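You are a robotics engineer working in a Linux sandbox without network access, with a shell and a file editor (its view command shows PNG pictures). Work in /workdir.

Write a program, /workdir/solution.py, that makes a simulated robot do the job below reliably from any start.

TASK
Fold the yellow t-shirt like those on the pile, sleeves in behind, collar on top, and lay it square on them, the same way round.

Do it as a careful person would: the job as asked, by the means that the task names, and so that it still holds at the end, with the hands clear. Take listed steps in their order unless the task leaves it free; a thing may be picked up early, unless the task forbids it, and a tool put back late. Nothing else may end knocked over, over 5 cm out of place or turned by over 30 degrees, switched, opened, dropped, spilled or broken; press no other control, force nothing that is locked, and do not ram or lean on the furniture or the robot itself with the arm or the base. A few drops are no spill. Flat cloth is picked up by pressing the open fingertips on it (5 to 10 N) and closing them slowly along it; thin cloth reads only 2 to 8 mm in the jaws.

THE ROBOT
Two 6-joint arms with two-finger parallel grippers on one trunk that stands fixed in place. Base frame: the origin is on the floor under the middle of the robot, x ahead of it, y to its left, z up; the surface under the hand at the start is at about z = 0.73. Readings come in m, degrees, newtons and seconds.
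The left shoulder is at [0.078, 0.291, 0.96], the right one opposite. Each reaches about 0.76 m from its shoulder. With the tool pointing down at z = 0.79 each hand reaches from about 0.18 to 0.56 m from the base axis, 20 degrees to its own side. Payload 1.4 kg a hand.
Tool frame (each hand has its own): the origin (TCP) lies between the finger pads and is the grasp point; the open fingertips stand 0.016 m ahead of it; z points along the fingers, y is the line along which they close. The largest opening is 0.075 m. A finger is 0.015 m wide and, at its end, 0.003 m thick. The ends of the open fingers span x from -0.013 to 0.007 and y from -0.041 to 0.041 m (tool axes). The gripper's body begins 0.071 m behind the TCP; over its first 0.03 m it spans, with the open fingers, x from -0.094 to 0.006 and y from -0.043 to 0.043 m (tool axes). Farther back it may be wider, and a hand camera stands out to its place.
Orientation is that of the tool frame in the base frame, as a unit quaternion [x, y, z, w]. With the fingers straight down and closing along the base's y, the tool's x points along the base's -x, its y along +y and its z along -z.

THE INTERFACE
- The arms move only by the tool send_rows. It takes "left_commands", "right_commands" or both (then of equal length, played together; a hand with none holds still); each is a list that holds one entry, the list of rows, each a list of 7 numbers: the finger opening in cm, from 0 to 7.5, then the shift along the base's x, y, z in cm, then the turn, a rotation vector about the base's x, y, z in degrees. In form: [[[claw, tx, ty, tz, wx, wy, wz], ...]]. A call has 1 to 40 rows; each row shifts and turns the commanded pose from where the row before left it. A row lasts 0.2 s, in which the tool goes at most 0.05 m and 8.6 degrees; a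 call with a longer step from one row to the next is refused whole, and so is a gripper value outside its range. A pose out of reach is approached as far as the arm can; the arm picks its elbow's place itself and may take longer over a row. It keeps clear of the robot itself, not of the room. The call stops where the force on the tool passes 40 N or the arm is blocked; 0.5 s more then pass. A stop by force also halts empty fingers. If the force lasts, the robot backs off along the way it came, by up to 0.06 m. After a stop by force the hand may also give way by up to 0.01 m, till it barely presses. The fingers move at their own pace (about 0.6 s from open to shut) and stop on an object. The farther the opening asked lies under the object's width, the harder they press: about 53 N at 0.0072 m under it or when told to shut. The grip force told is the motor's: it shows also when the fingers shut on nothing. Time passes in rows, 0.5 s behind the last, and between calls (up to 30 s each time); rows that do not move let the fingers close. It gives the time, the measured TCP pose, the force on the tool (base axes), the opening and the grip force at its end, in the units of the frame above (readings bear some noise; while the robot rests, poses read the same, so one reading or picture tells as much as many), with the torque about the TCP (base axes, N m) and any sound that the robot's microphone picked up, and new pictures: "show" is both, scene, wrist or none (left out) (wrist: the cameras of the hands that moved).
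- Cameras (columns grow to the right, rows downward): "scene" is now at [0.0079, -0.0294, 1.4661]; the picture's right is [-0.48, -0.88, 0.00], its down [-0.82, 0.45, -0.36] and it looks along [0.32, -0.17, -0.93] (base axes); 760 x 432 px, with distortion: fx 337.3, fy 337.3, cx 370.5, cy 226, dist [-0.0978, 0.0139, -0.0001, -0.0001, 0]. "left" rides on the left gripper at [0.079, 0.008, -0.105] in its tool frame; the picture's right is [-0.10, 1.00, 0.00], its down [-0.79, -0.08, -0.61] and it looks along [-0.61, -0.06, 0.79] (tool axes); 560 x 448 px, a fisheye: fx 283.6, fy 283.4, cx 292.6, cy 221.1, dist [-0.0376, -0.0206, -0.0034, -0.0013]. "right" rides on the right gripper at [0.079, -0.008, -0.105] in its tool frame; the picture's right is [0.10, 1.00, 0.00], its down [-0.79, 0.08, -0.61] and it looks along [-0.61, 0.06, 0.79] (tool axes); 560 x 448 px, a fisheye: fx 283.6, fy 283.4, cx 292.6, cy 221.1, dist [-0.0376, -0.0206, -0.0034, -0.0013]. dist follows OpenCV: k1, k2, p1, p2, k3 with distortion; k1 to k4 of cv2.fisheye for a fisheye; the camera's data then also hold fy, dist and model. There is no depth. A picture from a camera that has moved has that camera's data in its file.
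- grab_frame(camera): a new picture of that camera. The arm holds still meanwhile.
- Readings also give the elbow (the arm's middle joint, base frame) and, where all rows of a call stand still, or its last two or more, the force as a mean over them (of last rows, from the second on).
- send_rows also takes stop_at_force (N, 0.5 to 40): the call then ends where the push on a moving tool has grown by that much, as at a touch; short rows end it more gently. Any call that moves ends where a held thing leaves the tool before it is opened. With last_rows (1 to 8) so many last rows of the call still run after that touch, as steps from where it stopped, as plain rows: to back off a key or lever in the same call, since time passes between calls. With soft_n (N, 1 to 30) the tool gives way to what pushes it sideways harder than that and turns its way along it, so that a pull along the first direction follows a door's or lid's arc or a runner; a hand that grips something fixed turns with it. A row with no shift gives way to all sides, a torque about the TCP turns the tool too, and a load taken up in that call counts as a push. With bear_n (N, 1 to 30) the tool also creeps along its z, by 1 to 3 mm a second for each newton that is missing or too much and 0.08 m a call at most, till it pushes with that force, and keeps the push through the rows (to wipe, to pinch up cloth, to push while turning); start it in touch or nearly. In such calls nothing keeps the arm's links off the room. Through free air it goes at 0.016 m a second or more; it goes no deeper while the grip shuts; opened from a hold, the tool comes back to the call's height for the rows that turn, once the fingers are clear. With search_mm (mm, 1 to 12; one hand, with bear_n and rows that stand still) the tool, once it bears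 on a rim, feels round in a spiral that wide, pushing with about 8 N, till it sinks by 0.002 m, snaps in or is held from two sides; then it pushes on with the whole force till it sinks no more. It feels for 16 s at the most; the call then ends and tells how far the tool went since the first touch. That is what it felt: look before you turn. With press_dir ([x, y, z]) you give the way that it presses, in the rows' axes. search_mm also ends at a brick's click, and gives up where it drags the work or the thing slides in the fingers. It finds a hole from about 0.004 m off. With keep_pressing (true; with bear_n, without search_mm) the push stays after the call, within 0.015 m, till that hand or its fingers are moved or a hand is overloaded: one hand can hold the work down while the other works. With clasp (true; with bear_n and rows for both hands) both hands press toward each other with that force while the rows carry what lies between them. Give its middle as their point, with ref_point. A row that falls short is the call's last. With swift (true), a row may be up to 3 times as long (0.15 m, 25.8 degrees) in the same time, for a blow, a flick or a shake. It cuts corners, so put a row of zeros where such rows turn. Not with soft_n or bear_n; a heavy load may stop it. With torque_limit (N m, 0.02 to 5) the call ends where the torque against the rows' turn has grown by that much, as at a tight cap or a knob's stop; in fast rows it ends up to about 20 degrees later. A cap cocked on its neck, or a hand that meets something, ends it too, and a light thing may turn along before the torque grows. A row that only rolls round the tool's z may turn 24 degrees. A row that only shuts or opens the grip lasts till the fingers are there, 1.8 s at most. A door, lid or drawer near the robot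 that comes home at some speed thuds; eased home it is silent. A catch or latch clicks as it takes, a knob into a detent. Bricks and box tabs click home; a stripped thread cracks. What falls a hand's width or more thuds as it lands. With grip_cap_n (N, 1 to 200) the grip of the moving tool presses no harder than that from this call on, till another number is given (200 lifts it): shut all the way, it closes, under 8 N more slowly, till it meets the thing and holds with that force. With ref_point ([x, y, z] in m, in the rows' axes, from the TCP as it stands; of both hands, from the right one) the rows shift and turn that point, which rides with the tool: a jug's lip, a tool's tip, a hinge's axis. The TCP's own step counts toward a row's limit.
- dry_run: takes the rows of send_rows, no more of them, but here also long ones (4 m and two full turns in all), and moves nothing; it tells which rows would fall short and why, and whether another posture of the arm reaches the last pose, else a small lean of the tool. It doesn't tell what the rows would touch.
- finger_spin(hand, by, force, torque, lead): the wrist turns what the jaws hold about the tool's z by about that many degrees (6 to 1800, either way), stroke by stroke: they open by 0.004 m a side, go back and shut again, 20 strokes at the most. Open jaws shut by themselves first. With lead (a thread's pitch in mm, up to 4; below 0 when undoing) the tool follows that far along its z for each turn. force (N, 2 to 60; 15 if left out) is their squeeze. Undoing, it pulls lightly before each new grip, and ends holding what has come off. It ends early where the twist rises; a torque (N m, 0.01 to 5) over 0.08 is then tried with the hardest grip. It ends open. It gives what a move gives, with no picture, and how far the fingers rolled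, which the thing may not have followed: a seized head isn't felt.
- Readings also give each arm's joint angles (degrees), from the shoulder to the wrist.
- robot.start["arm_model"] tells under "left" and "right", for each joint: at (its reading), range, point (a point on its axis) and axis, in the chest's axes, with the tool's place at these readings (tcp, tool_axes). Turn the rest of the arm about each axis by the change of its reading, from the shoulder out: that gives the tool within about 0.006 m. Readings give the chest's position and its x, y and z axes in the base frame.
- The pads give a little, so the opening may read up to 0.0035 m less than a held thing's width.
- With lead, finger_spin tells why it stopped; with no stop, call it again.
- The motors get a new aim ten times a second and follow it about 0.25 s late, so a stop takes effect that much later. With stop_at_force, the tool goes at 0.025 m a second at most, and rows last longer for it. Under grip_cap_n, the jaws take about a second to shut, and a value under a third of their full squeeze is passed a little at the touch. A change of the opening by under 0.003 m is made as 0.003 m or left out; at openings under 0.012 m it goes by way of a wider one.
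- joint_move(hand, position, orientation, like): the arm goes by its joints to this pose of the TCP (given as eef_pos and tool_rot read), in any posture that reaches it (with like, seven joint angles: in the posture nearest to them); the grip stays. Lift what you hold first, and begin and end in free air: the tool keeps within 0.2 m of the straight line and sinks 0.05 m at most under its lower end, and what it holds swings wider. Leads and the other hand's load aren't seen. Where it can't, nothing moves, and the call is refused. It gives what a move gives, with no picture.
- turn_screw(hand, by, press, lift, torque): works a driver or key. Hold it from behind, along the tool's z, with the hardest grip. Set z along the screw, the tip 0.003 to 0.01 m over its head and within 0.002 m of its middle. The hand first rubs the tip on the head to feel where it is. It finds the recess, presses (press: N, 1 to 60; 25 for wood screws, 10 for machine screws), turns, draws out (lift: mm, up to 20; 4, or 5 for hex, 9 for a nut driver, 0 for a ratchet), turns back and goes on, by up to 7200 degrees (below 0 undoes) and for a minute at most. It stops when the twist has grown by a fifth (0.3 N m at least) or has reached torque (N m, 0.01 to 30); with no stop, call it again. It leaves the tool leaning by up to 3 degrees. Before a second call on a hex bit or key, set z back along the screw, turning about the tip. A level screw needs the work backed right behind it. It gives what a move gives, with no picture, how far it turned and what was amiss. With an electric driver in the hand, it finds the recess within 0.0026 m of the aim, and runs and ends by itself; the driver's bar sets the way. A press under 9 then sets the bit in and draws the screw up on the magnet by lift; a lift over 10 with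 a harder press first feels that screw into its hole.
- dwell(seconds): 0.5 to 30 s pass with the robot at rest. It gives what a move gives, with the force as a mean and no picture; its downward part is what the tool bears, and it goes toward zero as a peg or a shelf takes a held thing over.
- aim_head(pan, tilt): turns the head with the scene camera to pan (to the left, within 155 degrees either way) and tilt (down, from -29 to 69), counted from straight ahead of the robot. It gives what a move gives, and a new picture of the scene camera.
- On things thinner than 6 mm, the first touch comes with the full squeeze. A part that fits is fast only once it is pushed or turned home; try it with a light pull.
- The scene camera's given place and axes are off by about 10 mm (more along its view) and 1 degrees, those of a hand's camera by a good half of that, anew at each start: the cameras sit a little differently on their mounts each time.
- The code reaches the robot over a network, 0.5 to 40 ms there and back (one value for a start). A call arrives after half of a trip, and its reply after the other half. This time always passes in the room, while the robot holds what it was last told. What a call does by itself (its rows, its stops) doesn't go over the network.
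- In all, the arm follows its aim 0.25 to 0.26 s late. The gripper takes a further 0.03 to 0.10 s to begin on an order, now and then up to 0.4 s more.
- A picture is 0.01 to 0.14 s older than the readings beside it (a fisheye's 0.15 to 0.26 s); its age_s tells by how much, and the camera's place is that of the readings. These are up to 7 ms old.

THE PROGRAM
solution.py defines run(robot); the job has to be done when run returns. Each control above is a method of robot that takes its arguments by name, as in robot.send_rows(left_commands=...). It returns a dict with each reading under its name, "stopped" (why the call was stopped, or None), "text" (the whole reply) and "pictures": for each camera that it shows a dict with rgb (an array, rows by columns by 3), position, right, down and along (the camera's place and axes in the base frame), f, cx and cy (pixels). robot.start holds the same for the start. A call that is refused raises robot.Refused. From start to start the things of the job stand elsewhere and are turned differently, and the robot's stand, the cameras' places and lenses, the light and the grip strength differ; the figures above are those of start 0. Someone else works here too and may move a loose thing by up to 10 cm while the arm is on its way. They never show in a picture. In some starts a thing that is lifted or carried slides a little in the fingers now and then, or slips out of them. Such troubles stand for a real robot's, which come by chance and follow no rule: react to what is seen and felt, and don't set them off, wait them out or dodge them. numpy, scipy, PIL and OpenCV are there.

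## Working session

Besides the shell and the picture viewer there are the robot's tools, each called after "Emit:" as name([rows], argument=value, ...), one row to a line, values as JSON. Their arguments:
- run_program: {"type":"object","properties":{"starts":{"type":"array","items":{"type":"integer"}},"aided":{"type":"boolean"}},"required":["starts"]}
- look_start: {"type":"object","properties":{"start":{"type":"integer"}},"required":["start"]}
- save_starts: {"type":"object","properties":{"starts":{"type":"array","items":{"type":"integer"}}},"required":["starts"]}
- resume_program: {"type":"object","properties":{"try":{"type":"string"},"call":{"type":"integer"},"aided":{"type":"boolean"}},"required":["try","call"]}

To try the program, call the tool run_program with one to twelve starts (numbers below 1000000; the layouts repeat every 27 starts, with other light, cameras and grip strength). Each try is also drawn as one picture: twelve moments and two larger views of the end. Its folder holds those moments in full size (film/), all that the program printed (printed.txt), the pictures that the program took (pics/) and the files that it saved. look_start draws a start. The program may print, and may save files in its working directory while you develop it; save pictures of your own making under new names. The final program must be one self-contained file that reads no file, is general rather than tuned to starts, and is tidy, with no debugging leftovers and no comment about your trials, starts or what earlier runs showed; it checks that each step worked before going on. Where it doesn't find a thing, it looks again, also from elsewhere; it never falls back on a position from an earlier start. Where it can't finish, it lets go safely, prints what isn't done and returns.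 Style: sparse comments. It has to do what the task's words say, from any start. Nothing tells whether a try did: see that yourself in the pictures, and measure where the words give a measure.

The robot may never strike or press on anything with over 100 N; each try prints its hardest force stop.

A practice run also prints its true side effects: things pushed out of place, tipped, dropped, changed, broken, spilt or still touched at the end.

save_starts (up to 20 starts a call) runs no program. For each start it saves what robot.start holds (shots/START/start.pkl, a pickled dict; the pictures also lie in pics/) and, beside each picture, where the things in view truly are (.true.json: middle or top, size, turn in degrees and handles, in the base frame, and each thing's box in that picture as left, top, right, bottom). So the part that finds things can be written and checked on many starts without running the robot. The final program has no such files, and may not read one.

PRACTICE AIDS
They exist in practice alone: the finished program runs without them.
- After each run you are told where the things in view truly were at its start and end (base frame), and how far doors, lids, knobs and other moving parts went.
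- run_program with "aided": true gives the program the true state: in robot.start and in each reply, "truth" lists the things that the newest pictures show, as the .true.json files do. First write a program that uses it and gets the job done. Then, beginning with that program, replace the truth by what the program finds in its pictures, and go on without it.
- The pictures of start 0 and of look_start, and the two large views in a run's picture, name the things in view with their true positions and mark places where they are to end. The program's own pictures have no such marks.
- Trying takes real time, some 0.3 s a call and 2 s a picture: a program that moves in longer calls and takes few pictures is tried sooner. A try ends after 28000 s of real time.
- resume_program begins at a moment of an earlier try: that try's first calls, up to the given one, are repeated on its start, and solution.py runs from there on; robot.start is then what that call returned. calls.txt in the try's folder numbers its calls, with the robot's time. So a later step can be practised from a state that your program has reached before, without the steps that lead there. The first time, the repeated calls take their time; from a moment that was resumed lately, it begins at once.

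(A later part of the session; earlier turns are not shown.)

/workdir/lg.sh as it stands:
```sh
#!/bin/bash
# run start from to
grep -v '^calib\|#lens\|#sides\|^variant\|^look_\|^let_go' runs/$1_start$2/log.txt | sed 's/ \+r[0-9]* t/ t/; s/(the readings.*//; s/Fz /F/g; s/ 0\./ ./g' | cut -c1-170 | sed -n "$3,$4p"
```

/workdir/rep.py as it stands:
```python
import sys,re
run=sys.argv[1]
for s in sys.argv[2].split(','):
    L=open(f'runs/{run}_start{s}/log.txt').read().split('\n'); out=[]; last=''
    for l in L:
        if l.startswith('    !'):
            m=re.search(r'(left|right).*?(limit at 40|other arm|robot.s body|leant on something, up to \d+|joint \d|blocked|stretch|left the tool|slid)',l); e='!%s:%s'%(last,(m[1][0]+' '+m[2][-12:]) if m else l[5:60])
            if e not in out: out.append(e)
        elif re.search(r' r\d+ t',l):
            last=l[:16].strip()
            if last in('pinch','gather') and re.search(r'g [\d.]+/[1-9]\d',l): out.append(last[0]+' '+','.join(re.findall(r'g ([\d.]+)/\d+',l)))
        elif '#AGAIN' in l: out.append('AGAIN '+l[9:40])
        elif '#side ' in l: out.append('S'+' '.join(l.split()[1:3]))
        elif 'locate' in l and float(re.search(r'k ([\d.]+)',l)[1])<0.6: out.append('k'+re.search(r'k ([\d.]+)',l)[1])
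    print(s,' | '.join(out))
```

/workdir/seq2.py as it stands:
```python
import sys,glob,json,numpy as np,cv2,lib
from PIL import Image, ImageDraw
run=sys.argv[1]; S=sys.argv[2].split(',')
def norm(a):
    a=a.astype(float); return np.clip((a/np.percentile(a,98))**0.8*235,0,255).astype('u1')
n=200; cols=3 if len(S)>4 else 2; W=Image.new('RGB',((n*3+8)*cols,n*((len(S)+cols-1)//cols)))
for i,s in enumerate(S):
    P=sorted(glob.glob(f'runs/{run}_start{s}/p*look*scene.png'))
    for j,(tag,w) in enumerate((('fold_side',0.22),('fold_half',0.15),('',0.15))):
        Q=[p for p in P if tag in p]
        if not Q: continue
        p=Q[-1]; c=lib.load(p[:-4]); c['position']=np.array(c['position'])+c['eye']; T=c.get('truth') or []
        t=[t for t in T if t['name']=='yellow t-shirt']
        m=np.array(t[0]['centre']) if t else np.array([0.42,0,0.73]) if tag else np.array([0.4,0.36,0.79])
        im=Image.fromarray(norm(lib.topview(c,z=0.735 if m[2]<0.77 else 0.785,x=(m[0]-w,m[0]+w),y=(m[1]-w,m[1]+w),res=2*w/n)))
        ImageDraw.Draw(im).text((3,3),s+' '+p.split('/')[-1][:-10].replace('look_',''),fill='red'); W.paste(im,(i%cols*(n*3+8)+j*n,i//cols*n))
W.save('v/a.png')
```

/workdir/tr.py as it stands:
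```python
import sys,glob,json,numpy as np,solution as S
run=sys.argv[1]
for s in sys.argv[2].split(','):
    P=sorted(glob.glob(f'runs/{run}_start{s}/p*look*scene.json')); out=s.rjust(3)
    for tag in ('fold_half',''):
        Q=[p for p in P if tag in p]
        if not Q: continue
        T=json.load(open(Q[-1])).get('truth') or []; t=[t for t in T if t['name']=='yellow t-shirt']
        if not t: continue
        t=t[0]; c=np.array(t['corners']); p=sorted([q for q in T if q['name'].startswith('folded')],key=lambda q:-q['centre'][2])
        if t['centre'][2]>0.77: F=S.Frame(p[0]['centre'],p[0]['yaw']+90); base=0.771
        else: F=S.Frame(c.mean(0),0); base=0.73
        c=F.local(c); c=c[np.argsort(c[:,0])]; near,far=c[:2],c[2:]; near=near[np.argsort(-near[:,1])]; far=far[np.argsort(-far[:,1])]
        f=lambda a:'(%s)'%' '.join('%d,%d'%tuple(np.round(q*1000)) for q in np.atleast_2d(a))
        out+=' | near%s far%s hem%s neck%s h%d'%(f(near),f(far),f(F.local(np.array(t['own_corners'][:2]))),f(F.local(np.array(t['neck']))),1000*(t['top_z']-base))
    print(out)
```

Emit:
run_program(starts=[3,4,5,7,10,14,16,18,19,20,21,2], aided=true)

```text
start 3: the program ran to its end; ended at 120 s after 39 calls; force stops 0; side effects: none; picture: runs/030_start3/film.png
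truly, at the start (base frame, m): yellow t-shirt middle [0.403, -0.061, 0.732], its own corners (two of the hem, then the upper outer ends) [[0.194, 0.084, 0.732], [0.202, -0.217, 0.732], [0.51, -0.288, 0.733], [0.497, 0.172, 0.733]], the middle of its top edge [0.583, -0.056, 0.732], 100% lying open; folded yellow t-shirt middle [0.376, 0.347, 0.76], turned -85.0 degrees; checked towel middle [0.256, -0.441, 0.752], its own corners [[0.225, -0.335, 0.731], [0.184, -0.404, 0.731], [0.321, -0.559, 0.731], [0.336, -0.385, 0.737]], 22% lying open; folded yellow t-shirt middle [0.37, 0.352, 0.74], turned -88.0 degrees; teal tray middle [0.522, -0.46, 0.742], turned -90.0 degrees
truly, at the end (base frame, m): yellow t-shirt middle [0.363, 0.349, 0.787], its own corners (two of the hem, then the upper outer ends) [[0.431, 0.404, 0.777], [0.421, 0.298, 0.779], [0.406, 0.382, 0.782], [0.401, 0.342, 0.776]], the middle of its top edge [0.467, 0.363, 0.772], 28% lying open; folded yellow t-shirt middle [0.376, 0.347, 0.76], turned -85.0 degrees; folded yellow t-shirt middle [0.37, 0.352, 0.74], turned -88.0 degrees; checked towel middle [0.256, -0.441, 0.752], its own corners [[0.225, -0.335, 0.731], [0.184, -0.404, 0.731], [0.321, -0.559, 0.731], [0.336, -0.385, 0.737]], 22% lying open; teal tray middle [0.522, -0.46, 0.742], turned -90.0 degrees; second window handle middle [0.679, -0.244, 1.327], turned to 0.0 degrees (shut 0.0, open 90.0)
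truly, parts that move: second window handle turns from 0 (shut) to 90 (open) degrees: 0 at the start, 0 to 0 on the way, 0 at the end

start 4: the program ran to its end; ended at 200 s after 75 calls; force stops 0; side effects: none; picture: runs/030_start4/film.png
truly, at the start (base frame, m): yellow t-shirt middle [0.401, -0.084, 0.732], its own corners (two of the hem, then the upper outer ends) [[0.202, 0.074, 0.732], [0.19, -0.227, 0.732], [0.493, -0.318, 0.733], [0.51, 0.142, 0.733]], the middle of its top edge [0.581, -0.091, 0.732], 100% lying open; folded yellow t-shirt middle [0.351, 0.29, 0.76], turned -82.0 degrees; folded yellow t-shirt middle [0.344, 0.297, 0.74], turned -85.0 degrees; checked towel middle [0.256, -0.541, 0.752], its own corners [[0.225, -0.435, 0.731], [0.184, -0.504, 0.731], [0.321, -0.659, 0.731], [0.336, -0.485, 0.737]], 22% lying open; teal tray middle [0.522, -0.56, 0.742], turned -90.0 degrees
truly, at the end (base frame, m): yellow t-shirt middle [0.341, 0.279, 0.784], its own corners (two of the hem, then the upper outer ends) [[0.396, 0.338, 0.78], [0.396, 0.232, 0.777], [0.415, 0.31, 0.773], [0.399, 0.31, 0.778]], the middle of its top edge [0.447, 0.291, 0.772], 31% lying open; folded yellow t-shirt middle [0.351, 0.29, 0.76], turned -82.0 degrees; folded yellow t-shirt middle [0.344, 0.297, 0.74], turned -85.0 degrees; checked towel middle [0.256, -0.541, 0.752], its own corners [[0.225, -0.435, 0.731], [0.184, -0.504, 0.731], [0.321, -0.659, 0.731], [0.336, -0.485, 0.737]], 22% lying open

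start 5: the program ran to its end; ended at 115 s after 38 calls; force stops 0; side effects: none; picture: runs/030_start5/film.png
truly, at the start (base frame, m): yellow t-shirt middle [0.382, -0.122, 0.732], its own corners (two of the hem, then the upper outer ends) [[0.17, 0.019, 0.732], [0.184, -0.282, 0.732], [0.493, -0.347, 0.733], [0.472, 0.113, 0.733]], the middle of its top edge [0.562, -0.113, 0.732], 100% lying open; folded yellow t-shirt middle [0.356, 0.284, 0.76], turned -103.0 degrees; folded yellow t-shirt middle [0.349, 0.29, 0.74], turned -106.0 degrees; checked towel middle [0.307, -0.541, 0.752], its own corners [[0.275, -0.435, 0.731], [0.234, -0.504, 0.731], [0.371, -0.658, 0.731], [0.386, -0.485, 0.737]], 22% lying open
truly, at the end (base frame, m): yellow t-shirt middle [0.356, 0.281, 0.785], its own corners (two of the hem, then the upper outer ends) [[0.439, 0.363, 0.778], [0.401, 0.214, 0.778], [0.427, 0.288, 0.777], [0.407, 0.264, 0.779]], the middle of its top edge [0.449, 0.246, 0.771], 30% lying open; folded yellow t-shirt middle [0.356, 0.284, 0.76], turned -103.0 degrees; folded yellow t-shirt middle [0.349, 0.29, 0.74], turned -106.0 degrees; checked towel middle [0.307, -0.541, 0.752], its own corners [[0.275, -0.435, 0.731], [0.234, -0.504, 0.731], [0.371, -0.658, 0.731], [0.386, -0.485, 0.737]], 22% lying open; second window handle middle [0.729, -0.344, 1.327], turned to 0.0 degrees (shut 0.0, open 90.0)
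truly, parts that move: door lever turns from 0 (shut) to 40 (open) degrees: -0 at the start, -0 to -0 on the way, -0 at the end; second window handle turns from 0 (shut) to 90 (open) degrees: 0 at the start, 0 to 0 on the way, 0 at the end

start 7: the program ran to its end; ended at 120 s after 38 calls; force stops 0; side effects: none; picture: runs/030_start7/film.png
truly, at the start (base frame, m): yellow t-shirt middle [0.492, -0.072, 0.732], its own corners (two of the hem, then the upper outer ends) [[0.271, 0.054, 0.732], [0.306, -0.245, 0.732], [0.619, -0.289, 0.733], [0.565, 0.169, 0.733]], the middle of its top edge [0.671, -0.051, 0.732], 100% lying open; checked towel middle [0.356, -0.492, 0.752], its own corners [[0.325, -0.385, 0.731], [0.284, -0.454, 0.731], [0.421, -0.609, 0.731], [0.436, -0.435, 0.737]], 22% lying open; folded yellow t-shirt middle [0.512, 0.317, 0.76], turned -104.0 degrees; folded yellow t-shirt middle [0.505, 0.323, 0.74], turned -107.0 degrees
truly, at the end (base frame, m): yellow t-shirt middle [0.492, 0.312, 0.786], its own corners (two of the hem, then the upper outer ends) [[0.568, 0.359, 0.772], [0.542, 0.25, 0.782], [0.542, 0.329, 0.784], [0.517, 0.277, 0.783]], the middle of its top edge [0.583, 0.285, 0.772], 28% lying open; checked towel middle [0.356, -0.492, 0.752], its own corners [[0.325, -0.385, 0.731], [0.284, -0.454, 0.731], [0.421, -0.609, 0.731], [0.436, -0.435, 0.737]], 22% lying open; folded yellow t-shirt middle [0.512, 0.316, 0.76], turned -104.0 degrees; folded yellow t-shirt middle [0.505, 0.322, 0.74], turned -107.0 degrees
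truly, parts that move: door lever turns from 0 (shut) to 40 (open) degrees: -0 at the start, -0 to -0 on the way, -0 at the end

start 10: the program ran to its end; ended at 131 s after 42 calls; force stops 1, the hardest at 40 N; side effects: none; picture: runs/030_start10/film.png
truly, at the start (base frame, m): yellow t-shirt middle [0.411, -0.02, 0.732], its own corners (two of the hem, then the upper outer ends) [[0.209, 0.135, 0.732], [0.202, -0.166, 0.732], [0.506, -0.253, 0.733], [0.517, 0.208, 0.733]], the middle of its top edge [0.591, -0.024, 0.732], 100% lying open; checked towel middle [0.256, -0.441, 0.752], its own corners [[0.225, -0.335, 0.731], [0.184, -0.404, 0.731], [0.321, -0.559, 0.731], [0.336, -0.385, 0.737]], 22% lying open; folded yellow t-shirt middle [0.394, 0.407, 0.76], turned -96.0 degrees; folded yellow t-shirt middle [0.388, 0.412, 0.74], turned -99.0 degrees; teal tray middle [0.522, -0.46, 0.742], turned -90.0 degrees
truly, at the end (base frame, m): yellow t-shirt middle [0.398, 0.411, 0.785], its own corners (two of the hem, then the upper outer ends) [[0.427, 0.484, 0.778], [0.455, 0.403, 0.779], [0.481, 0.438, 0.773], [0.461, 0.423, 0.774]], the middle of its top edge [0.505, 0.421, 0.76], 29% lying open; folded yellow t-shirt middle [0.394, 0.407, 0.76], turned -96.0 degrees; checked towel middle [0.256, -0.441, 0.752], its own corners [[0.225, -0.335, 0.731], [0.184, -0.404, 0.731], [0.321, -0.559, 0.731], [0.336, -0.385, 0.737]], 22% lying open; folded yellow t-shirt middle [0.388, 0.412, 0.74], turned -99.0 degrees; second window handle middle [0.679, -0.244, 1.327], turned to 0.0 degrees (shut 0.0, open 90.0); teal tray middle [0.522, -0.46, 0.742], turned -90.0 degrees
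truly, parts that move: second window handle turns from 0 (shut) to 90 (open) degrees: 0 at the start, 0 to 0 on the way, 0 at the end

start 14: the program ran to its end; ended at 122 s after 38 calls; force stops 0; side effects: none; picture: runs/030_start14/film.png
truly, at the start (base frame, m): yellow t-shirt middle [0.385, -0.056, 0.732], its own corners (two of the hem, then the upper outer ends) [[0.176, 0.089, 0.732], [0.184, -0.212, 0.732], [0.492, -0.284, 0.733], [0.48, 0.177, 0.733]], the middle of its top edge [0.565, -0.051, 0.732], 100% lying open; checked towel middle [0.306, -0.441, 0.752], its own corners [[0.275, -0.335, 0.731], [0.234, -0.404, 0.731], [0.371, -0.559, 0.731], [0.386, -0.385, 0.737]], 22% lying open; folded yellow t-shirt middle [0.381, 0.391, 0.76], turned -115.0 degrees; folded yellow t-shirt middle [0.373, 0.398, 0.74], turned -118.0 degrees; teal tray middle [0.572, -0.46, 0.742], turned -90.0 degrees
truly, at the end (base frame, m): yellow t-shirt middle [0.374, 0.393, 0.784], its own corners (two of the hem, then the upper outer ends) [[0.461, 0.42, 0.781], [0.429, 0.314, 0.775], [0.416, 0.389, 0.776], [0.408, 0.384, 0.782]], the middle of its top edge [0.463, 0.335, 0.772], 31% lying open; folded yellow t-shirt middle [0.381, 0.391, 0.76], turned -115.0 degrees; checked towel middle [0.306, -0.441, 0.752], its own corners [[0.275, -0.335, 0.731], [0.234, -0.404, 0.731], [0.371, -0.559, 0.731], [0.386, -0.385, 0.737]], 22% lying open; folded yellow t-shirt middle [0.373, 0.397, 0.74], turned -118.0 degrees; teal tray middle [0.572, -0.46, 0.742], turned -90.0 degrees

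start 16: the program ran to its end; ended at 121 s after 38 calls; force stops 0; side effects: none; picture: runs/030_start16/film.png
truly, at the start (base frame, m): yellow t-shirt middle [0.466, -0.034, 0.732], its own corners (two of the hem, then the upper outer ends) [[0.271, 0.129, 0.732], [0.251, -0.171, 0.732], [0.551, -0.271, 0.733], [0.582, 0.188, 0.733]], the middle of its top edge [0.646, -0.047, 0.732], 100% lying open; folded yellow t-shirt middle [0.321, 0.321, 0.76], turned -82.0 degrees; folded yellow t-shirt middle [0.314, 0.328, 0.74], turned -85.0 degrees; checked towel middle [0.306, -0.491, 0.752], its own corners [[0.275, -0.385, 0.731], [0.234, -0.454, 0.731], [0.371, -0.609, 0.731], [0.386, -0.435, 0.737]], 22% lying open
truly, at the end (base frame, m): yellow t-shirt middle [0.307, 0.323, 0.786], its own corners (two of the hem, then the upper outer ends) [[0.361, 0.372, 0.779], [0.372, 0.3, 0.779], [0.344, 0.352, 0.79], [0.359, 0.332, 0.778]], the middle of its top edge [0.404, 0.33, 0.772], 28% lying open; folded yellow t-shirt middle [0.321, 0.321, 0.76], turned -82.0 degrees; folded yellow t-shirt middle [0.314, 0.328, 0.74], turned -85.0 degrees; checked towel middle [0.306, -0.491, 0.752], its own corners [[0.275, -0.385, 0.731], [0.234, -0.454, 0.731], [0.371, -0.609, 0.731], [0.386, -0.435, 0.737]], 22% lying open

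start 18: the program ran to its end; ended at 122 s after 39 calls; force stops 0; side effects: none; picture: runs/030_start18/film.png
truly, at the start (base frame, m): yellow t-shirt middle [0.462, -0.008, 0.732], its own corners (two of the hem, then the upper outer ends) [[0.252, 0.137, 0.732], [0.261, -0.164, 0.732], [0.569, -0.235, 0.733], [0.556, 0.225, 0.733]], the middle of its top edge [0.642, -0.003, 0.732], 100% lying open; folded yellow t-shirt middle [0.346, 0.38, 0.76], turned -74.0 degrees; folded yellow t-shirt middle [0.339, 0.387, 0.74], turned -77.0 degrees; checked towel middle [0.307, -0.441, 0.752], its own corners [[0.275, -0.335, 0.731], [0.234, -0.404, 0.731], [0.371, -0.558, 0.731], [0.386, -0.385, 0.737]], 22% lying open
truly, at the end (base frame, m): yellow t-shirt middle [0.342, 0.374, 0.783], its own corners (two of the hem, then the upper outer ends) [[0.402, 0.451, 0.777], [0.41, 0.32, 0.783], [0.402, 0.42, 0.779], [0.389, 0.378, 0.777]], the middle of its top edge [0.443, 0.4, 0.772], 31% lying open; folded yellow t-shirt middle [0.346, 0.38, 0.76], turned -74.0 degrees; folded yellow t-shirt middle [0.339, 0.387, 0.74], turned -77.0 degrees; checked towel middle [0.307, -0.441, 0.752], its own corners [[0.275, -0.335, 0.731], [0.234, -0.404, 0.731], [0.371, -0.558, 0.731], [0.386, -0.385, 0.737]], 22% lying open; teal tray middle [0.572, -0.46, 0.742], turned -90.0 degrees

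start 19: the program ran to its end; ended at 151 s after 48 calls; force stops 0; side effects: none; picture: runs/030_start19/film.png
truly, at the start (base frame, m): yellow t-shirt middle [0.409, 0.01, 0.732], its own corners (two of the hem, then the upper outer ends) [[0.198, 0.152, 0.732], [0.21, -0.149, 0.732], [0.519, -0.216, 0.733], [0.501, 0.244, 0.733]], the middle of its top edge [0.589, 0.017, 0.732], 100% lying open; checked towel middle [0.256, -0.441, 0.752], its own corners [[0.225, -0.335, 0.731], [0.184, -0.404, 0.731], [0.321, -0.559, 0.731], [0.336, -0.385, 0.737]], 22% lying open; folded yellow t-shirt middle [0.468, 0.353, 0.76], turned -84.0 degrees; folded yellow t-shirt middle [0.462, 0.359, 0.74], turned -86.0 degrees
truly, at the end (base frame, m): yellow t-shirt middle [0.476, 0.342, 0.789], its own corners (two of the hem, then the upper outer ends) [[0.488, 0.429, 0.772], [0.563, 0.288, 0.77], [0.544, 0.372, 0.788], [0.534, 0.342, 0.796]], the middle of its top edge [0.567, 0.362, 0.775], 28% lying open; folded yellow t-shirt middle [0.468, 0.353, 0.76], turned -84.0 degrees; checked towel middle [0.256, -0.441, 0.752], its own corners [[0.225, -0.335, 0.731], [0.184, -0.404, 0.731], [0.321, -0.559, 0.731], [0.336, -0.385, 0.737]], 22% lying open; folded yellow t-shirt middle [0.462, 0.359, 0.74], turned -86.0 degrees; second window handle middle [0.679, -0.244, 1.327], turned to 0.0 degrees (shut 0.0, open 90.0); teal tray middle [0.522, -0.46, 0.742], turned -90.0 degrees
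truly, parts that move: second window handle turns from 0 (shut) to 90 (open) degrees: 0 at the start, 0 to 0 on the way, 0 at the end

start 20: the program ran to its end; ended at 122 s after 40 calls; force stops 0; side effects: none; picture: runs/030_start20/film.png
truly, at the start (base frame, m): yellow t-shirt middle [0.406, -0.05, 0.732], its own corners (two of the hem, then the upper outer ends) [[0.213, 0.116, 0.732], [0.19, -0.184, 0.732], [0.489, -0.287, 0.733], [0.524, 0.172, 0.733]], the middle of its top edge [0.585, -0.063, 0.732], 100% lying open; folded yellow t-shirt middle [0.316, 0.335, 0.76], turned -79.0 degrees; folded yellow t-shirt middle [0.309, 0.341, 0.74], turned -81.0 degrees; checked towel middle [0.256, -0.491, 0.752], its own corners [[0.225, -0.385, 0.731], [0.184, -0.454, 0.731], [0.321, -0.609, 0.731], [0.336, -0.435, 0.737]], 22% lying open
truly, at the end (base frame, m): yellow t-shirt middle [0.304, 0.339, 0.786], its own corners (two of the hem, then the upper outer ends) [[0.354, 0.392, 0.777], [0.362, 0.293, 0.78], [0.372, 0.377, 0.772], [0.35, 0.331, 0.777]], the middle of its top edge [0.404, 0.36, 0.772], 28% lying open; folded yellow t-shirt middle [0.317, 0.332, 0.76], turned -79.0 degrees; folded yellow t-shirt middle [0.31, 0.339, 0.74], turned -82.0 degrees; checked towel middle [0.256, -0.491, 0.752], its own corners [[0.225, -0.385, 0.731], [0.184, -0.454, 0.731], [0.321, -0.609, 0.731], [0.336, -0.435, 0.737]], 22% lying open; second window handle middle [0.678, -0.294, 1.327], turned to 0.0 degrees (shut 0.0, open 90.0); teal tray middle [0.522, -0.51, 0.742], turned -90.0 degrees
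truly, parts that move: second window handle turns from 0 (shut) to 90 (open) degrees: 0 at the start, 0 to 0 on the way, 0 at the end

start 21: the program ran to its end; ended at 117 s after 38 calls; force stops 0; side effects: none; picture: runs/030_start21/film.png
truly, at the start (base frame, m): yellow t-shirt middle [0.4, -0.119, 0.732], its own corners (two of the hem, then the upper outer ends) [[0.227, 0.068, 0.732], [0.17, -0.228, 0.733], [0.455, -0.364, 0.733], [0.543, 0.088, 0.733]], the middle of its top edge [0.576, -0.154, 0.732], 100% lying open; folded yellow t-shirt middle [0.376, 0.265, 0.76], turned -63.0 degrees; folded yellow t-shirt middle [0.367, 0.268, 0.74], turned -66.0 degrees; checked towel middle [0.256, -0.541, 0.752], its own corners [[0.225, -0.435, 0.731], [0.184, -0.504, 0.731], [0.321, -0.659, 0.731], [0.336, -0.485, 0.737]], 22% lying open
truly, at the end (base frame, m): yellow t-shirt middle [0.367, 0.273, 0.789], its own corners (two of the hem, then the upper outer ends) [[0.404, 0.333, 0.787], [0.428, 0.259, 0.779], [0.433, 0.311, 0.772], [0.403, 0.319, 0.79]], the middle of its top edge [0.447, 0.323, 0.777], 27% lying open; folded yellow t-shirt middle [0.376, 0.265, 0.76], turned -63.0 degrees; folded yellow t-shirt middle [0.367, 0.268, 0.74], turned -66.0 degrees; checked towel middle [0.256, -0.541, 0.752], its own corners [[0.225, -0.435, 0.731], [0.184, -0.504, 0.731], [0.321, -0.659, 0.731], [0.336, -0.485, 0.737]], 22% lying open
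truly, parts that move: second window handle turns from 0 (shut) to 90 (open) degrees: 0 at the start, 0 to 0 on the way, 0 at the end; door lever turns from 0 (shut) to 40 (open) degrees: -0 at the start, -0 to -0 on the way, -0 at the end

start 2: the program ran to its end; ended at 145 s after 46 calls; force stops 0; side effects: none; picture: runs/030_start2/film.png
truly, at the start (base frame, m): yellow t-shirt middle [0.426, 0.018, 0.732], its own corners (two of the hem, then the upper outer ends) [[0.195, 0.125, 0.732], [0.255, -0.17, 0.732], [0.57, -0.188, 0.733], [0.479, 0.263, 0.733]], the middle of its top edge [0.602, 0.053, 0.732], 100% lying open; checked towel middle [0.306, -0.391, 0.752], its own corners [[0.275, -0.285, 0.731], [0.234, -0.354, 0.731], [0.371, -0.509, 0.731], [0.386, -0.335, 0.737]], 22% lying open; folded yellow t-shirt middle [0.348, 0.448, 0.76], turned -83.0 degrees; folded yellow t-shirt middle [0.342, 0.455, 0.74], turned -86.0 degrees
truly, at the end (base frame, m): yellow t-shirt middle [0.339, 0.436, 0.785], its own corners (two of the hem, then the upper outer ends) [[0.402, 0.503, 0.782], [0.426, 0.405, 0.774], [0.362, 0.456, 0.775], [0.38, 0.407, 0.785]], the middle of its top edge [0.44, 0.46, 0.772], 29% lying open; checked towel middle [0.306, -0.391, 0.752], its own corners [[0.275, -0.285, 0.731], [0.234, -0.354, 0.731], [0.371, -0.509, 0.731], [0.386, -0.335, 0.737]], 22% lying open; folded yellow t-shirt middle [0.355, 0.433, 0.76], turned -78.0 degrees; folded yellow t-shirt middle [0.348, 0.438, 0.74], turned -79.0 degrees; teal tray middle [0.572, -0.41, 0.742], turned -90.0 degrees
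truly, parts that move: door lever turns from 0 (shut) to 40 (open) degrees: -0 at the start, -0 to -0 on the way, -0 at the end
```

```bash
cd /workdir; S=3,14,2,4,10,19,5,18,21,7,16,20; python3 seq2.py 030 $S; python3 tr.py 030 $S; python3 rep.py 030 $S; python3 fl.py 030 $S
```

```text
  3 | near(-95,69 -93,-83) far(83,91 106,-78) hem(59,52 49,-55) neck(102,8) h33 | near(-92,84 -105,-72) far(80,83 84,-80) hem(60,52 41,-53) neck(92,8) h43
 14 | near(-83,86 -92,-84) far(80,94 93,-97) hem(66,68 70,-52) neck(97,-22) h38 | near(-88,88 -85,-92) far(75,93 96,-93) hem(60,60 76,-50) neck(98,-16) h41
  2 | near(-100,68 -79,-88) far(82,96 98,-77) hem(62,72 80,-39) neck(98,19) h33 | near(-99,88 -97,-71) far(88,82 72,-86) hem(61,59 64,-42) neck(89,9) h39
  4 | near(-92,77 -96,-88) far(78,109 109,-97) hem(50,32 48,-56) neck(112,-4) h34 | near(-85,80 -104,-87) far(61,101 78,-106) hem(51,41 36,-64) neck(95,-12) h40
 10 | near(-90,85 -90,-75) far(86,98 96,-108) hem(42,71 47,-13) neck(113,-5) h40 | near(-89,67 -59,-89) far(105,77 119,-79) hem(25,80 61,2) neck(109,26) h43
 19 | near(-91,78 -77,-75) far(79,92 88,-96) hem(41,54 57,-36) neck(100,-1) h45 | near(-97,45 -61,-83) far(100,50 100,-103) hem(28,73 88,-75) neck(99,-1) h47
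  5 | near(-95,83 -97,-81) far(92,88 98,-90) hem(55,104 52,-47) neck(104,-6) h38 | near(-84,80 -81,-88) far(92,88 85,-101) hem(63,96 60,-58) neck(99,-16) h41
 18 | near(-92,80 -86,-84) far(82,99 95,-96) hem(66,56 47,-70) neck(102,5) h41 | near(-87,82 -97,-76) far(79,97 80,-100) hem(73,53 45,-75) neck(99,-8) h35
 21 | near(-81,85 -102,-60) far(102,90 80,-116) hem(67,27 42,-48) neck(105,-2) h37 | near(-87,90 -87,-62) far(65,110 64,-85) hem(56,48 44,-29) neck(90,19) h41
  7 | near(-96,83 -98,-76) far(98,82 94,-89) hem(56,82 56,-43) neck(104,-4) h35 | near(-98,74 -102,-86) far(76,64 68,-96) hem(44,55 45,-57) neck(76,-13) h42
 16 | near(-94,79 -92,-85) far(88,94 99,-89) hem(57,45 63,-31) neck(102,-12) h34 | near(-99,85 -96,-84) far(76,93 90,-73) hem(47,45 48,-28) neck(83,-3) h42
 20 | near(-97,74 -96,-74) far(92,94 100,-94) hem(58,37 52,-64) neck(109,9) h34 | near(-91,95 -101,-61) far(77,93 77,-84) hem(48,52 37,-47) neck(91,11) h42
3 S1 right | p 4.3 | p 4.0 | S-1 left | p 4.0 | p 3.3 | p 7.3,7.6 | !stack:r stretch | g 6.9,8.3
14 S1 right | p 4.3 | p 3.2 | S-1 left | p 4.0 | p 2.9 | p 7.6,6.5 | g 8.3,7.6
2 S-1 left | p 4.0 | S1 right | p 4.4 | p 3.9 | p 7.7,7.3 | g 7.2,7.2
4 S1 right | p 4.0 | p 4.0 | S-1 left | p 4.3 | p 3.4 | p 7.1,6.8 | g 7.1,2.5 | !gather:l robot's body | !gather:r robot's body | AGAIN the fingers do not take the fol | AGAIN the fingers do not take the fol | AGAIN the fingers do not take the fol | g 6.8,7.1 | g 7.1,7.4
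10 S1 right | p 3.2 | p 3.8 | S-1 left | p 3.8 | p 2.8 | p 6.6,6.6 | !gather:r limit at 40 | g 2.4,7.3
19 S-1 left | p 4.3 | p 3.1 | S1 right | p 0.0 | p 3.7 | p 4.9,7.3 | p 4.6 | p 4.9 | g 2.9,8.0 | g 2.9 | g 2.9
5 S1 right | p 3.6 | p 4.0 | S-1 left | p 3.2 | p 3.6 | p 6.8,7.2 | g 7.2,5.6
18 S1 right | p 3.7 | S-1 left | p 3.9 | p 3.7 | p 7.0,7.3 | g 7.0,7.5
21 S1 right | S-1 left | p 4.2 | p 3.5 | p 7.1,6.9 | g 8.3,6.9
7 S1 right | p 3.5 | S-1 left | p 2.9 | p 3.5 | p 6.6,7.0 | g 6.7,8.3
16 S1 right | p 4.3 | S-1 left | p 2.7 | p 3.7 | p 7.7,6.8 | g 7.1,6.5
20 S1 right | p 3.4 | p 4.1 | S-1 left | p 3.7 | p 4.1 | p 7.5,7.1 | g 4.1,7.1 | g 7.1
  3  1 n043 f336 | hem L   3,  25 R   2,-150 slv L 286, -36 R 309,-231 h21 | hem L -12,  36 R   7, -35 slv L 266, -34 R 283,  26 h24 w 180 150 nk 366 0
 14  1 n058 f350 | hem L   4,  13 R   4,-149 slv L 299, -40 R 311,-230 h22 | hem L  -2,  51 R  -5, -37 slv L 286,  25 R 285,   4 h30 w 188 174 nk 371 -15
  2 -1 n033 f350 | hem L   2, 150 R  22, -36 slv L 309, 231 R 284,  22 h21 | hem L  -8,  27 R   9, -41 slv L 291, -33 R 268,   9 h24 w 170 158 nk 370 5
  4  1 n055 f336 | hem L  11,  26 R   1,-150 slv L 288, -22 R 308,-231 h24 | hem L   2,  39 R   3,  -7 slv L 281, -16 R 299,  19 h24 w 168 178 nk 373 -4
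 10  1 n052 f336 | hem L   6,  41 R   4,-149 slv L 295, -43 R 312,-231 h21 | hem L  -6,  38 R   7,  -4 slv L 297, -36 R 318,  45 h22 w 164 178 nk 374 3
 19 -1 n061 f334 | hem L   4, 149 R   5, -20 slv L 311, 228 R 289,  52 h22 | hem L   5,  20 R  -3, -43 slv L 279, -35 R 274,  42 h39 w 174 150 nk 371 -2
  5  1 n040 f350 | hem L   7,  31 R   6,-148 slv L 293, -52 R 310,-230 h20 | hem L  -3,  42 R  18, -25 slv L 288, -41 R 294,  43 h24 w 174 160 nk 372 -6
 18  1 n028 f341 | hem L   8,  35 R   1,-150 slv L 290, -20 R 309,-231 h23 | hem L  -4,  44 R   2, -23 slv L 277, -12 R 308,  42 h23 w 176 178 nk 373 -4
 21  1 n048 f338 | hem L   5,  20 R   1,-150 slv L 300, -45 R 307,-231 h20 | hem L  -2,  25 R   3, -19 slv L 292,   3 R 283,   1 h28 w 156 164 nk 372 1
  7  1 n028 f348 | hem L   3,  36 R   7,-148 slv L 294, -37 R 314,-230 h19 | hem L  -9,  31 R   4, -31 slv L 277, -33 R 291,  19 h28 w 166 160 nk 366 -5
 16  1 n028 f341 | hem L   6,  12 R   4,-149 slv L 304, -47 R 310,-230 h20 | hem L   1,  31 R   1, -18 slv L 302,   6 R 306,  39 h24 w 168 166 nk 373 -11
 20  1 n047 f336 | hem L  -2,  31 R   1,-150 slv L 284, -35 R 308,-231 h21 | hem L  -9,  35 R  14, -10 slv L 277, -27 R 313,  36 h25 w 162 172 nk 375 2
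```

View /workdir/v/a.png

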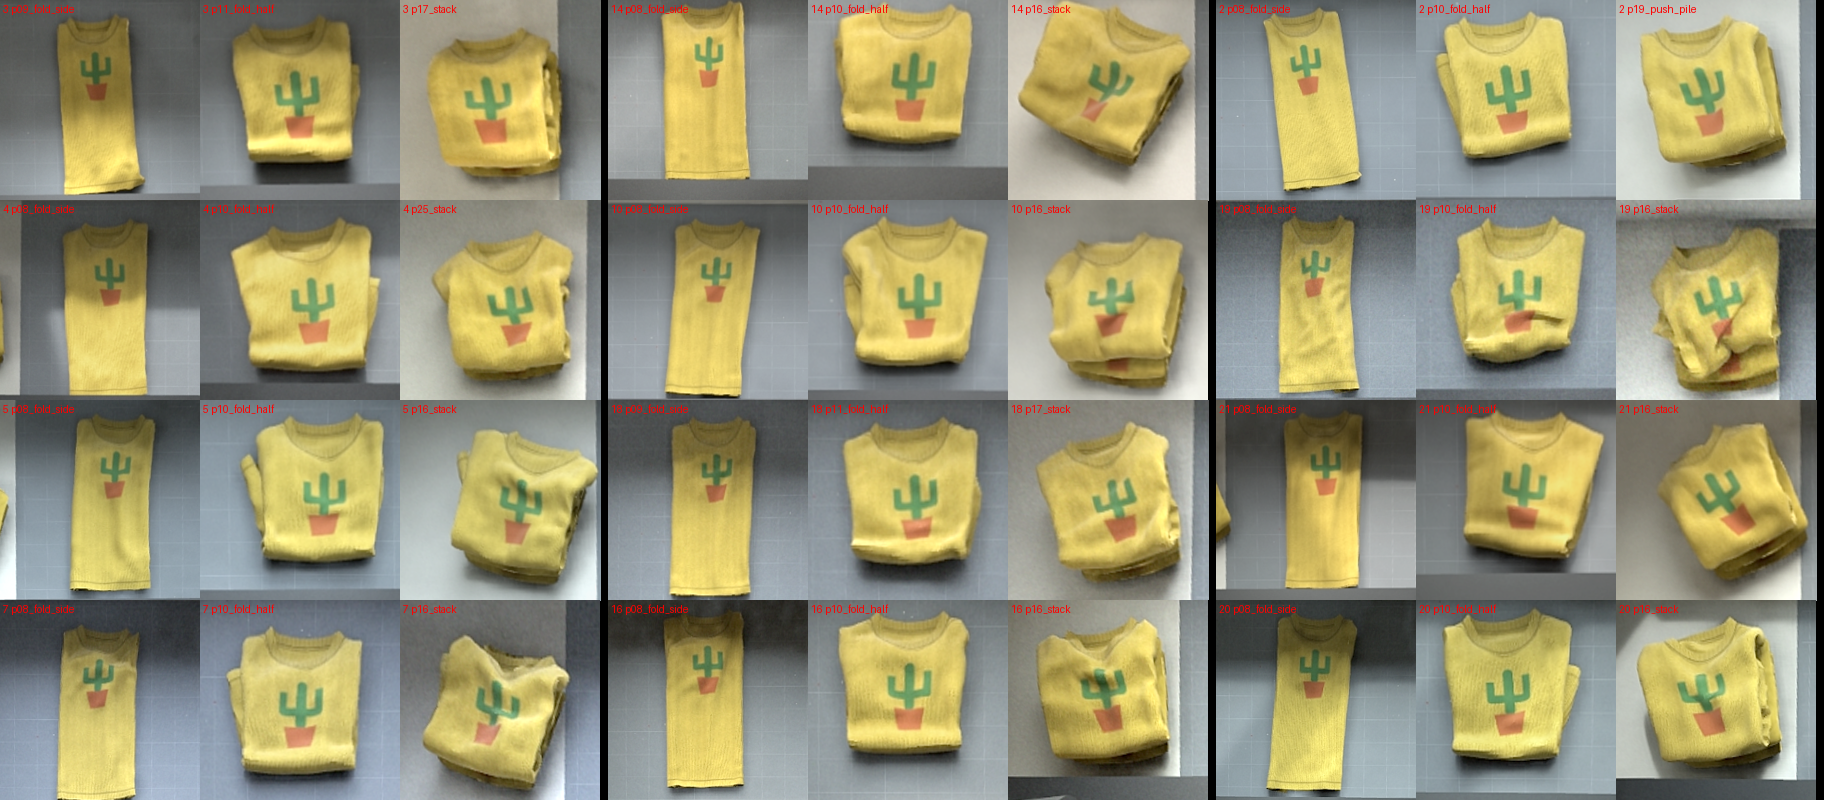

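```bash
cd /workdir && ./lg.sh 030 19 17 52 | cut -c1-200; echo; grep -B4 -A3 '!' runs/030_start3/log.txt | cut -c1-220; echo; ./lg.sh 030 2 45 80
```

```text
  #truth corners [[0.559,-0.112],[0.514,0.196],[0.203,0.136],[0.194,-0.094]] own [[0.203,0.136],[0.193,-0.033],[0.481,0.022],[0.514,0.196]] neck [0.573,-0.036] top .752 p
  #beyond .000
  #side 1 right [0.19,-0.021,0.73] -4.025 [0.193,0.019,0.73] -4.025 n0.061 f0.334 0
fold_side t39.3 | l .233 .078 .760 (-4 -13 0) e[-3,3,5] F1 g 39.6/0 | r .500 -0.091 .824 (-3 32 0) e[-1,-2,4] F-1 g 38.9/0
   locate l change [-19,8] d [1,-4,0] rot [0,0,-1] k 1.00 n 96
fold_side t40.7 | l .255 .066 .753 (-4 -8 0) e[-3,1,5] F0 g 39.6/0
pinch t45.7 | l .258 .065 .735 (-4 -7 0) e[1,0,1] F5 g .0/43
pinch t47.3 | l .255 .065 .742 (-4 -8 0) e[-3,0,-4] F-2 g 39.8/0
pinch t50.5 | l .259 .066 .735 (-4 -7 0) e[1,0,1] F8 g 2.6/9
fold_side t52.9 | l .260 .063 .751 (-5 -2 -45) e[3,-3,3] F1 g 2.4/9 | r .493 .039 .786 (-3 29 0) e[3,-2,6] F-1 g 38.9/0
   locate r change [-1,4] d [7,-26,-5] rot [-3,-1,-1] k .85 n 233
fold_side t54.4 | l .257 .063 .749 (-4 -6 -40) e[-1,-2,1] F-1 g 2.4/9 | r .517 .058 .758 (-3 32 2) e[-3,0,5] F1 g 38.9/0
pinch t57.7 | r .519 .060 .740 (-3 33 2) e[-1,2,2] F9 g 3.7/16
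lift t61.1 | l .245 -0.083 .874 (-5 -3 -41) e[0,0,-4] F-2 g 2.4/9 | r .512 -0.088 .876 (-3 32 2) e[0,1,-7] F-0 g 3.6/16
fold_side t65.1 | l .261 .100 .746 (-5 -4 -41) e[2,-5,1] F-2 g 2.4/10 | r .525 .097 .753 (-3 41 3) e[0,-2,3] F2 g 3.6/15
  #truth corners [[0.211,-0.072],[0.572,-0.057],[0.572,0.094],[0.205,0.102]] own [[0.213,0.035],[0.205,-0.028],[0.482,0.06],[0.487,-0.017]] neck [0.579,0.017] top .769 pi
  #beyond .000
  #strip [0.388,0.014,0.73] .006 [[0.078,-0.09],[0.08,-0.08],[0.078,-0.074],[0.076,-0.076],[0.072,-0.08]]
fold_half t74.3 | l .384 .075 .767 (-90 29 0) e[-4,2,2] F1 g 67.7/0 | r .377 -0.015 .771 (89 29 0) e[-2,-4,2] F1 g 67.7/0
   locate l change [12,-19] d [12,-21,4] rot [-1,-8,1] k .71 n 273
   locate r change [1,4] d [9,-23,1] rot [-3,1,-1] k .77 n 231
pinch t80.0 | l .380 .091 .727 (-90 29 -6) e[1,1,-4] F5 g 4.9/10 | r .384 -0.008 .741 (89 31 -1) e[5,5,7] F10 g 7.3/29
pinch t81.6 | l .373 .089 .738 (-90 30 -8) e[-5,-1,-5] F-1 g 67.8/0
pinch t85.5 | l .381 .089 .727 (-90 29 -6) e[2,-1,-4] F7 g 4.6/14
pinch t87.1 | l .373 .089 .737 (-90 30 -8) e[-5,-1,-6] F-2 g 67.8/0
pinch t91.0 | l .382 .089 .726 (-90 29 -6) e[3,-1,-4] F9 g 4.9/14
  #half .130 .090 .120
lift t94.7 | l .505 .087 .888 (-89 27 -7) e[-4,-3,2] F-2 g 4.8/13 | r .508 -0.011 .893 (89 29 -3) e[-2,2,3] F-2 g 7.1/28
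fold_half t98.8 | l .261 .088 .748 (-90 29 -7) e[2,-2,1] F-1 g 4.8/12 | r .268 -0.007 .753 (90 29 -2) e[8,6,4] F-0 g 7.1/28
  #truth corners [[0.422,-0.076],[0.413,0.111],[0.243,0.098],[0.257,-0.055]] own [[0.375,0.074],[0.391,-0.016],[0.385,0.046],[0.374,-0.011]] neck [0.434,0.018] top .775 p
  #length .215
  #effort [[376.238],[0.0]]
  #pile [0.464,0.341,0.73] 6.106 0
stack t109.7 | l .449 .414 .836 (5 12 -34) e[0,2,9] F0 g 15.3/0 | r .460 .315 .832 (5 23 69) e[-2,1,2] F2 g 15.5/0
   locate l change [-8,21] d [1,1,-1] rot [2,-2,-2] k .86 n 236
   locate r change [-12,-5] d [-4,-30,-6] rot [-8,0,1] k .90 n 240

stack            r681 t91.5 | l 0.360 0.389 0.834 (4 12 -33) e[1,4,6] Fz 1 g 14.9/0 | r 0.368 0.285 0.831 (4 14 40) e[-2,-1,2] Fz 0 g 14.9/0
   locate l change [-13,-13] d [-8,4,0] rot [-2,0,1] k 0.94 n 252
   locate r change [-15,2] d [-12,15,3] rot [6,-1,0] k 0.95 n 257
stack            r684 t93.6 | l 0.339 0.405 0.916 (5 10 -28) e[-1,-5,-4] Fz -2 g 14.9/0 | r 0.364 0.269 0.903 (4 14 35) e[5,5,-15] Fz -1 g 14.9/0
    ! right hand out of reach, approached as far as the arm can: row 3 (row 3: the arm is stretched; short by 0.019 m and 2.0 degrees)
  #packet [0.334,-0.033,0.73] 5.936 [[0.082,-0.078],[0.083,-0.086],[0.086,-0.091],[0.091,-0.084],[0.088,-0.084]] 0.216
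gather           r690 t97.4 | l 0.318 0.042 0.787 (5 12 -9) e[-3,10,6] Fz 1 g 55.4/0 | r 0.341 -0.133 0.784 (6 14 6) e[1,1,2] Fz 2 g 55.8/0
   locate l change [-6,2] d [0,19,0] rot [0,-1,1] k 0.99 n 238

push_pile t96.3 | l .335 .544 .872 (96 -1 0) e[-1,-2,-7] F-1 g 74.7/0
  #truth corners [[0.275,-0.091],[0.452,-0.08],[0.436,0.093],[0.254,0.064]] own [[0.416,0.068],[0.434,-0.043],[0.381,0.011],[0.388,-0.038]] neck [0.452,0.015] top .763 pi
  #effort [[379.951],[0.0]]
  #pile [0.364,0.421,0.73] 7.451 0
stack t105.0 | l .344 .473 .835 (6 12 -34) e[-3,5,5] F1 g 14.7/0 | r .362 .378 .830 (7 26 61) e[-3,1,0] F2 g 14.6/0
   locate l change [0,-1] d [10,5,0] rot [-2,0,2] k .92 n 240
   locate r change [0,-9] d [6,-16,-4] rot [-5,2,-1] k .99 n 231
stack t107.0 | l .318 .479 .916 (7 11 -34) e[1,0,-5] F-2 g 14.7/0 | r .340 .367 .919 (6 25 57) e[1,4,-6] F-1 g 14.6/0
  #packet [0.38,0.015,0.73] 10.737 [[0.084,-0.086],[0.087,-0.087],[0.092,-0.094],[0.095,-0.097],[0.076,-0.097]] .209
gather t110.7 | l .350 .100 .786 (10 11 -11) e[-3,3,4] F2 g 55.7/0 | r .395 -0.065 .789 (11 26 16) e[4,3,6] F2 g 55.5/0
   locate l change [2,6] d [12,12,0] rot [3,0,4] k .96 n 241
   locate r change [1,0] d [7,-6,-1] rot [-3,2,-3] k .93 n 251
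gather t116.1 | l .360 .057 .739 (10 12 -23) e[1,0,4] F5 g 7.2/13 | r .389 -0.032 .746 (11 27 23) e[8,6,11] F6 g 7.2/14
lift t118.4 | l .329 .055 .891 (11 11 -36) e[0,4,-8] F-2 g 6.9/11 | r .349 -0.044 .892 (10 25 36) e[-2,-1,-9] F-3 g 6.9/13
  #truth corners [[0.26,-0.093],[0.412,-0.073],[0.402,0.085],[0.239,0.063]] own [[0.386,0.064],[0.398,-0.047],[0.354,0.009],[0.349,-0.04]] neck [0.416,0.011] top .909 pil
  #pile print .000 -0.010
stack t124.1 | l .317 .468 .884 (7 12 -35) e[2,2,4] F0 g 6.9/11 | r .335 .373 .884 (7 25 56) e[1,-3,-1] F-0 g 6.8/12
  #truth corners [[-0.108,-0.08],[0.04,-0.086],[0.047,0.064],[-0.113,0.074]] own [[0.028,0.051],[0.032,-0.057],[-0.006,0.011],[-0.014,-0.04]] neck [0.055,-0.002] top .902
stack t126.9 | l .352 .475 .796 (7 11 -34) e[-4,4,3] F2 g 6.9/11 | r .371 .386 .809 (8 29 70) e[-3,5,12] F2 g 6.8/12
stack t130.0 | l .348 .530 .902 (7 12 -21) e[1,-1,-7] F-1 g 29.9/0 | r .382 .324 .906 (3 25 69) e[0,2,-13] F-2 g 29.8/0
  #truth corners [[-0.097,-0.073],[0.071,-0.086],[0.088,0.08],[-0.098,0.087]] own [[0.06,0.056],[0.064,-0.043],[0.011,0.019],[0.019,-0.032]] neck [0.088,0.008] top .811 p
push_pile t138.2 | l .376 .282 .794 (-82 -11 0) e[3,-3,4] F1 g 75.0/0
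push_pile t140.4 | l .364 .348 .732 (-82 -13 0) e[0,-2,-3] F0 g 75.0/0
push_pile t142.1 | l .370 .311 .874 (-82 -12 0) e[0,5,-6] F-1 g 75.0/0
  #truth corners [[-0.097,-0.071],[0.072,-0.086],[0.088,0.082],[-0.099,0.088]] own [[0.061,0.059],[0.064,-0.042],[0.012,0.021],[0.019,-0.031]] neck [0.089,0.009] top .810
  #top [-0.013,0.006] 4.733
```

```bash
cd /workdir && python3 -c "
from PIL import Image
import glob
W=Image.new('RGB',(1680,1344))
P=sorted(glob.glob('runs/030_start19/p0[6-9]*.png'))
for k,p in enumerate(P[:9]):
    im=Image.open(p)
    if 'scene' in p: im=im.crop((200,20,560,308)).resize((560,448))
    W.paste(im,(k%3*560,k//3*448))
print(P)
W.save('v/b.png')"
```

```text
['runs/030_start19/p06_fold_side_left.png', 'runs/030_start19/p06_fold_side_right.png', 'runs/030_start19/p07_fold_side_left.png', 'runs/030_start19/p07_fold_side_right.png', 'runs/030_start19/p08_look_fold_side_scene.png', 'runs/030_start19/p09_fold_half_left.png', 'runs/030_start19/p09_fold_half_right.png']
```

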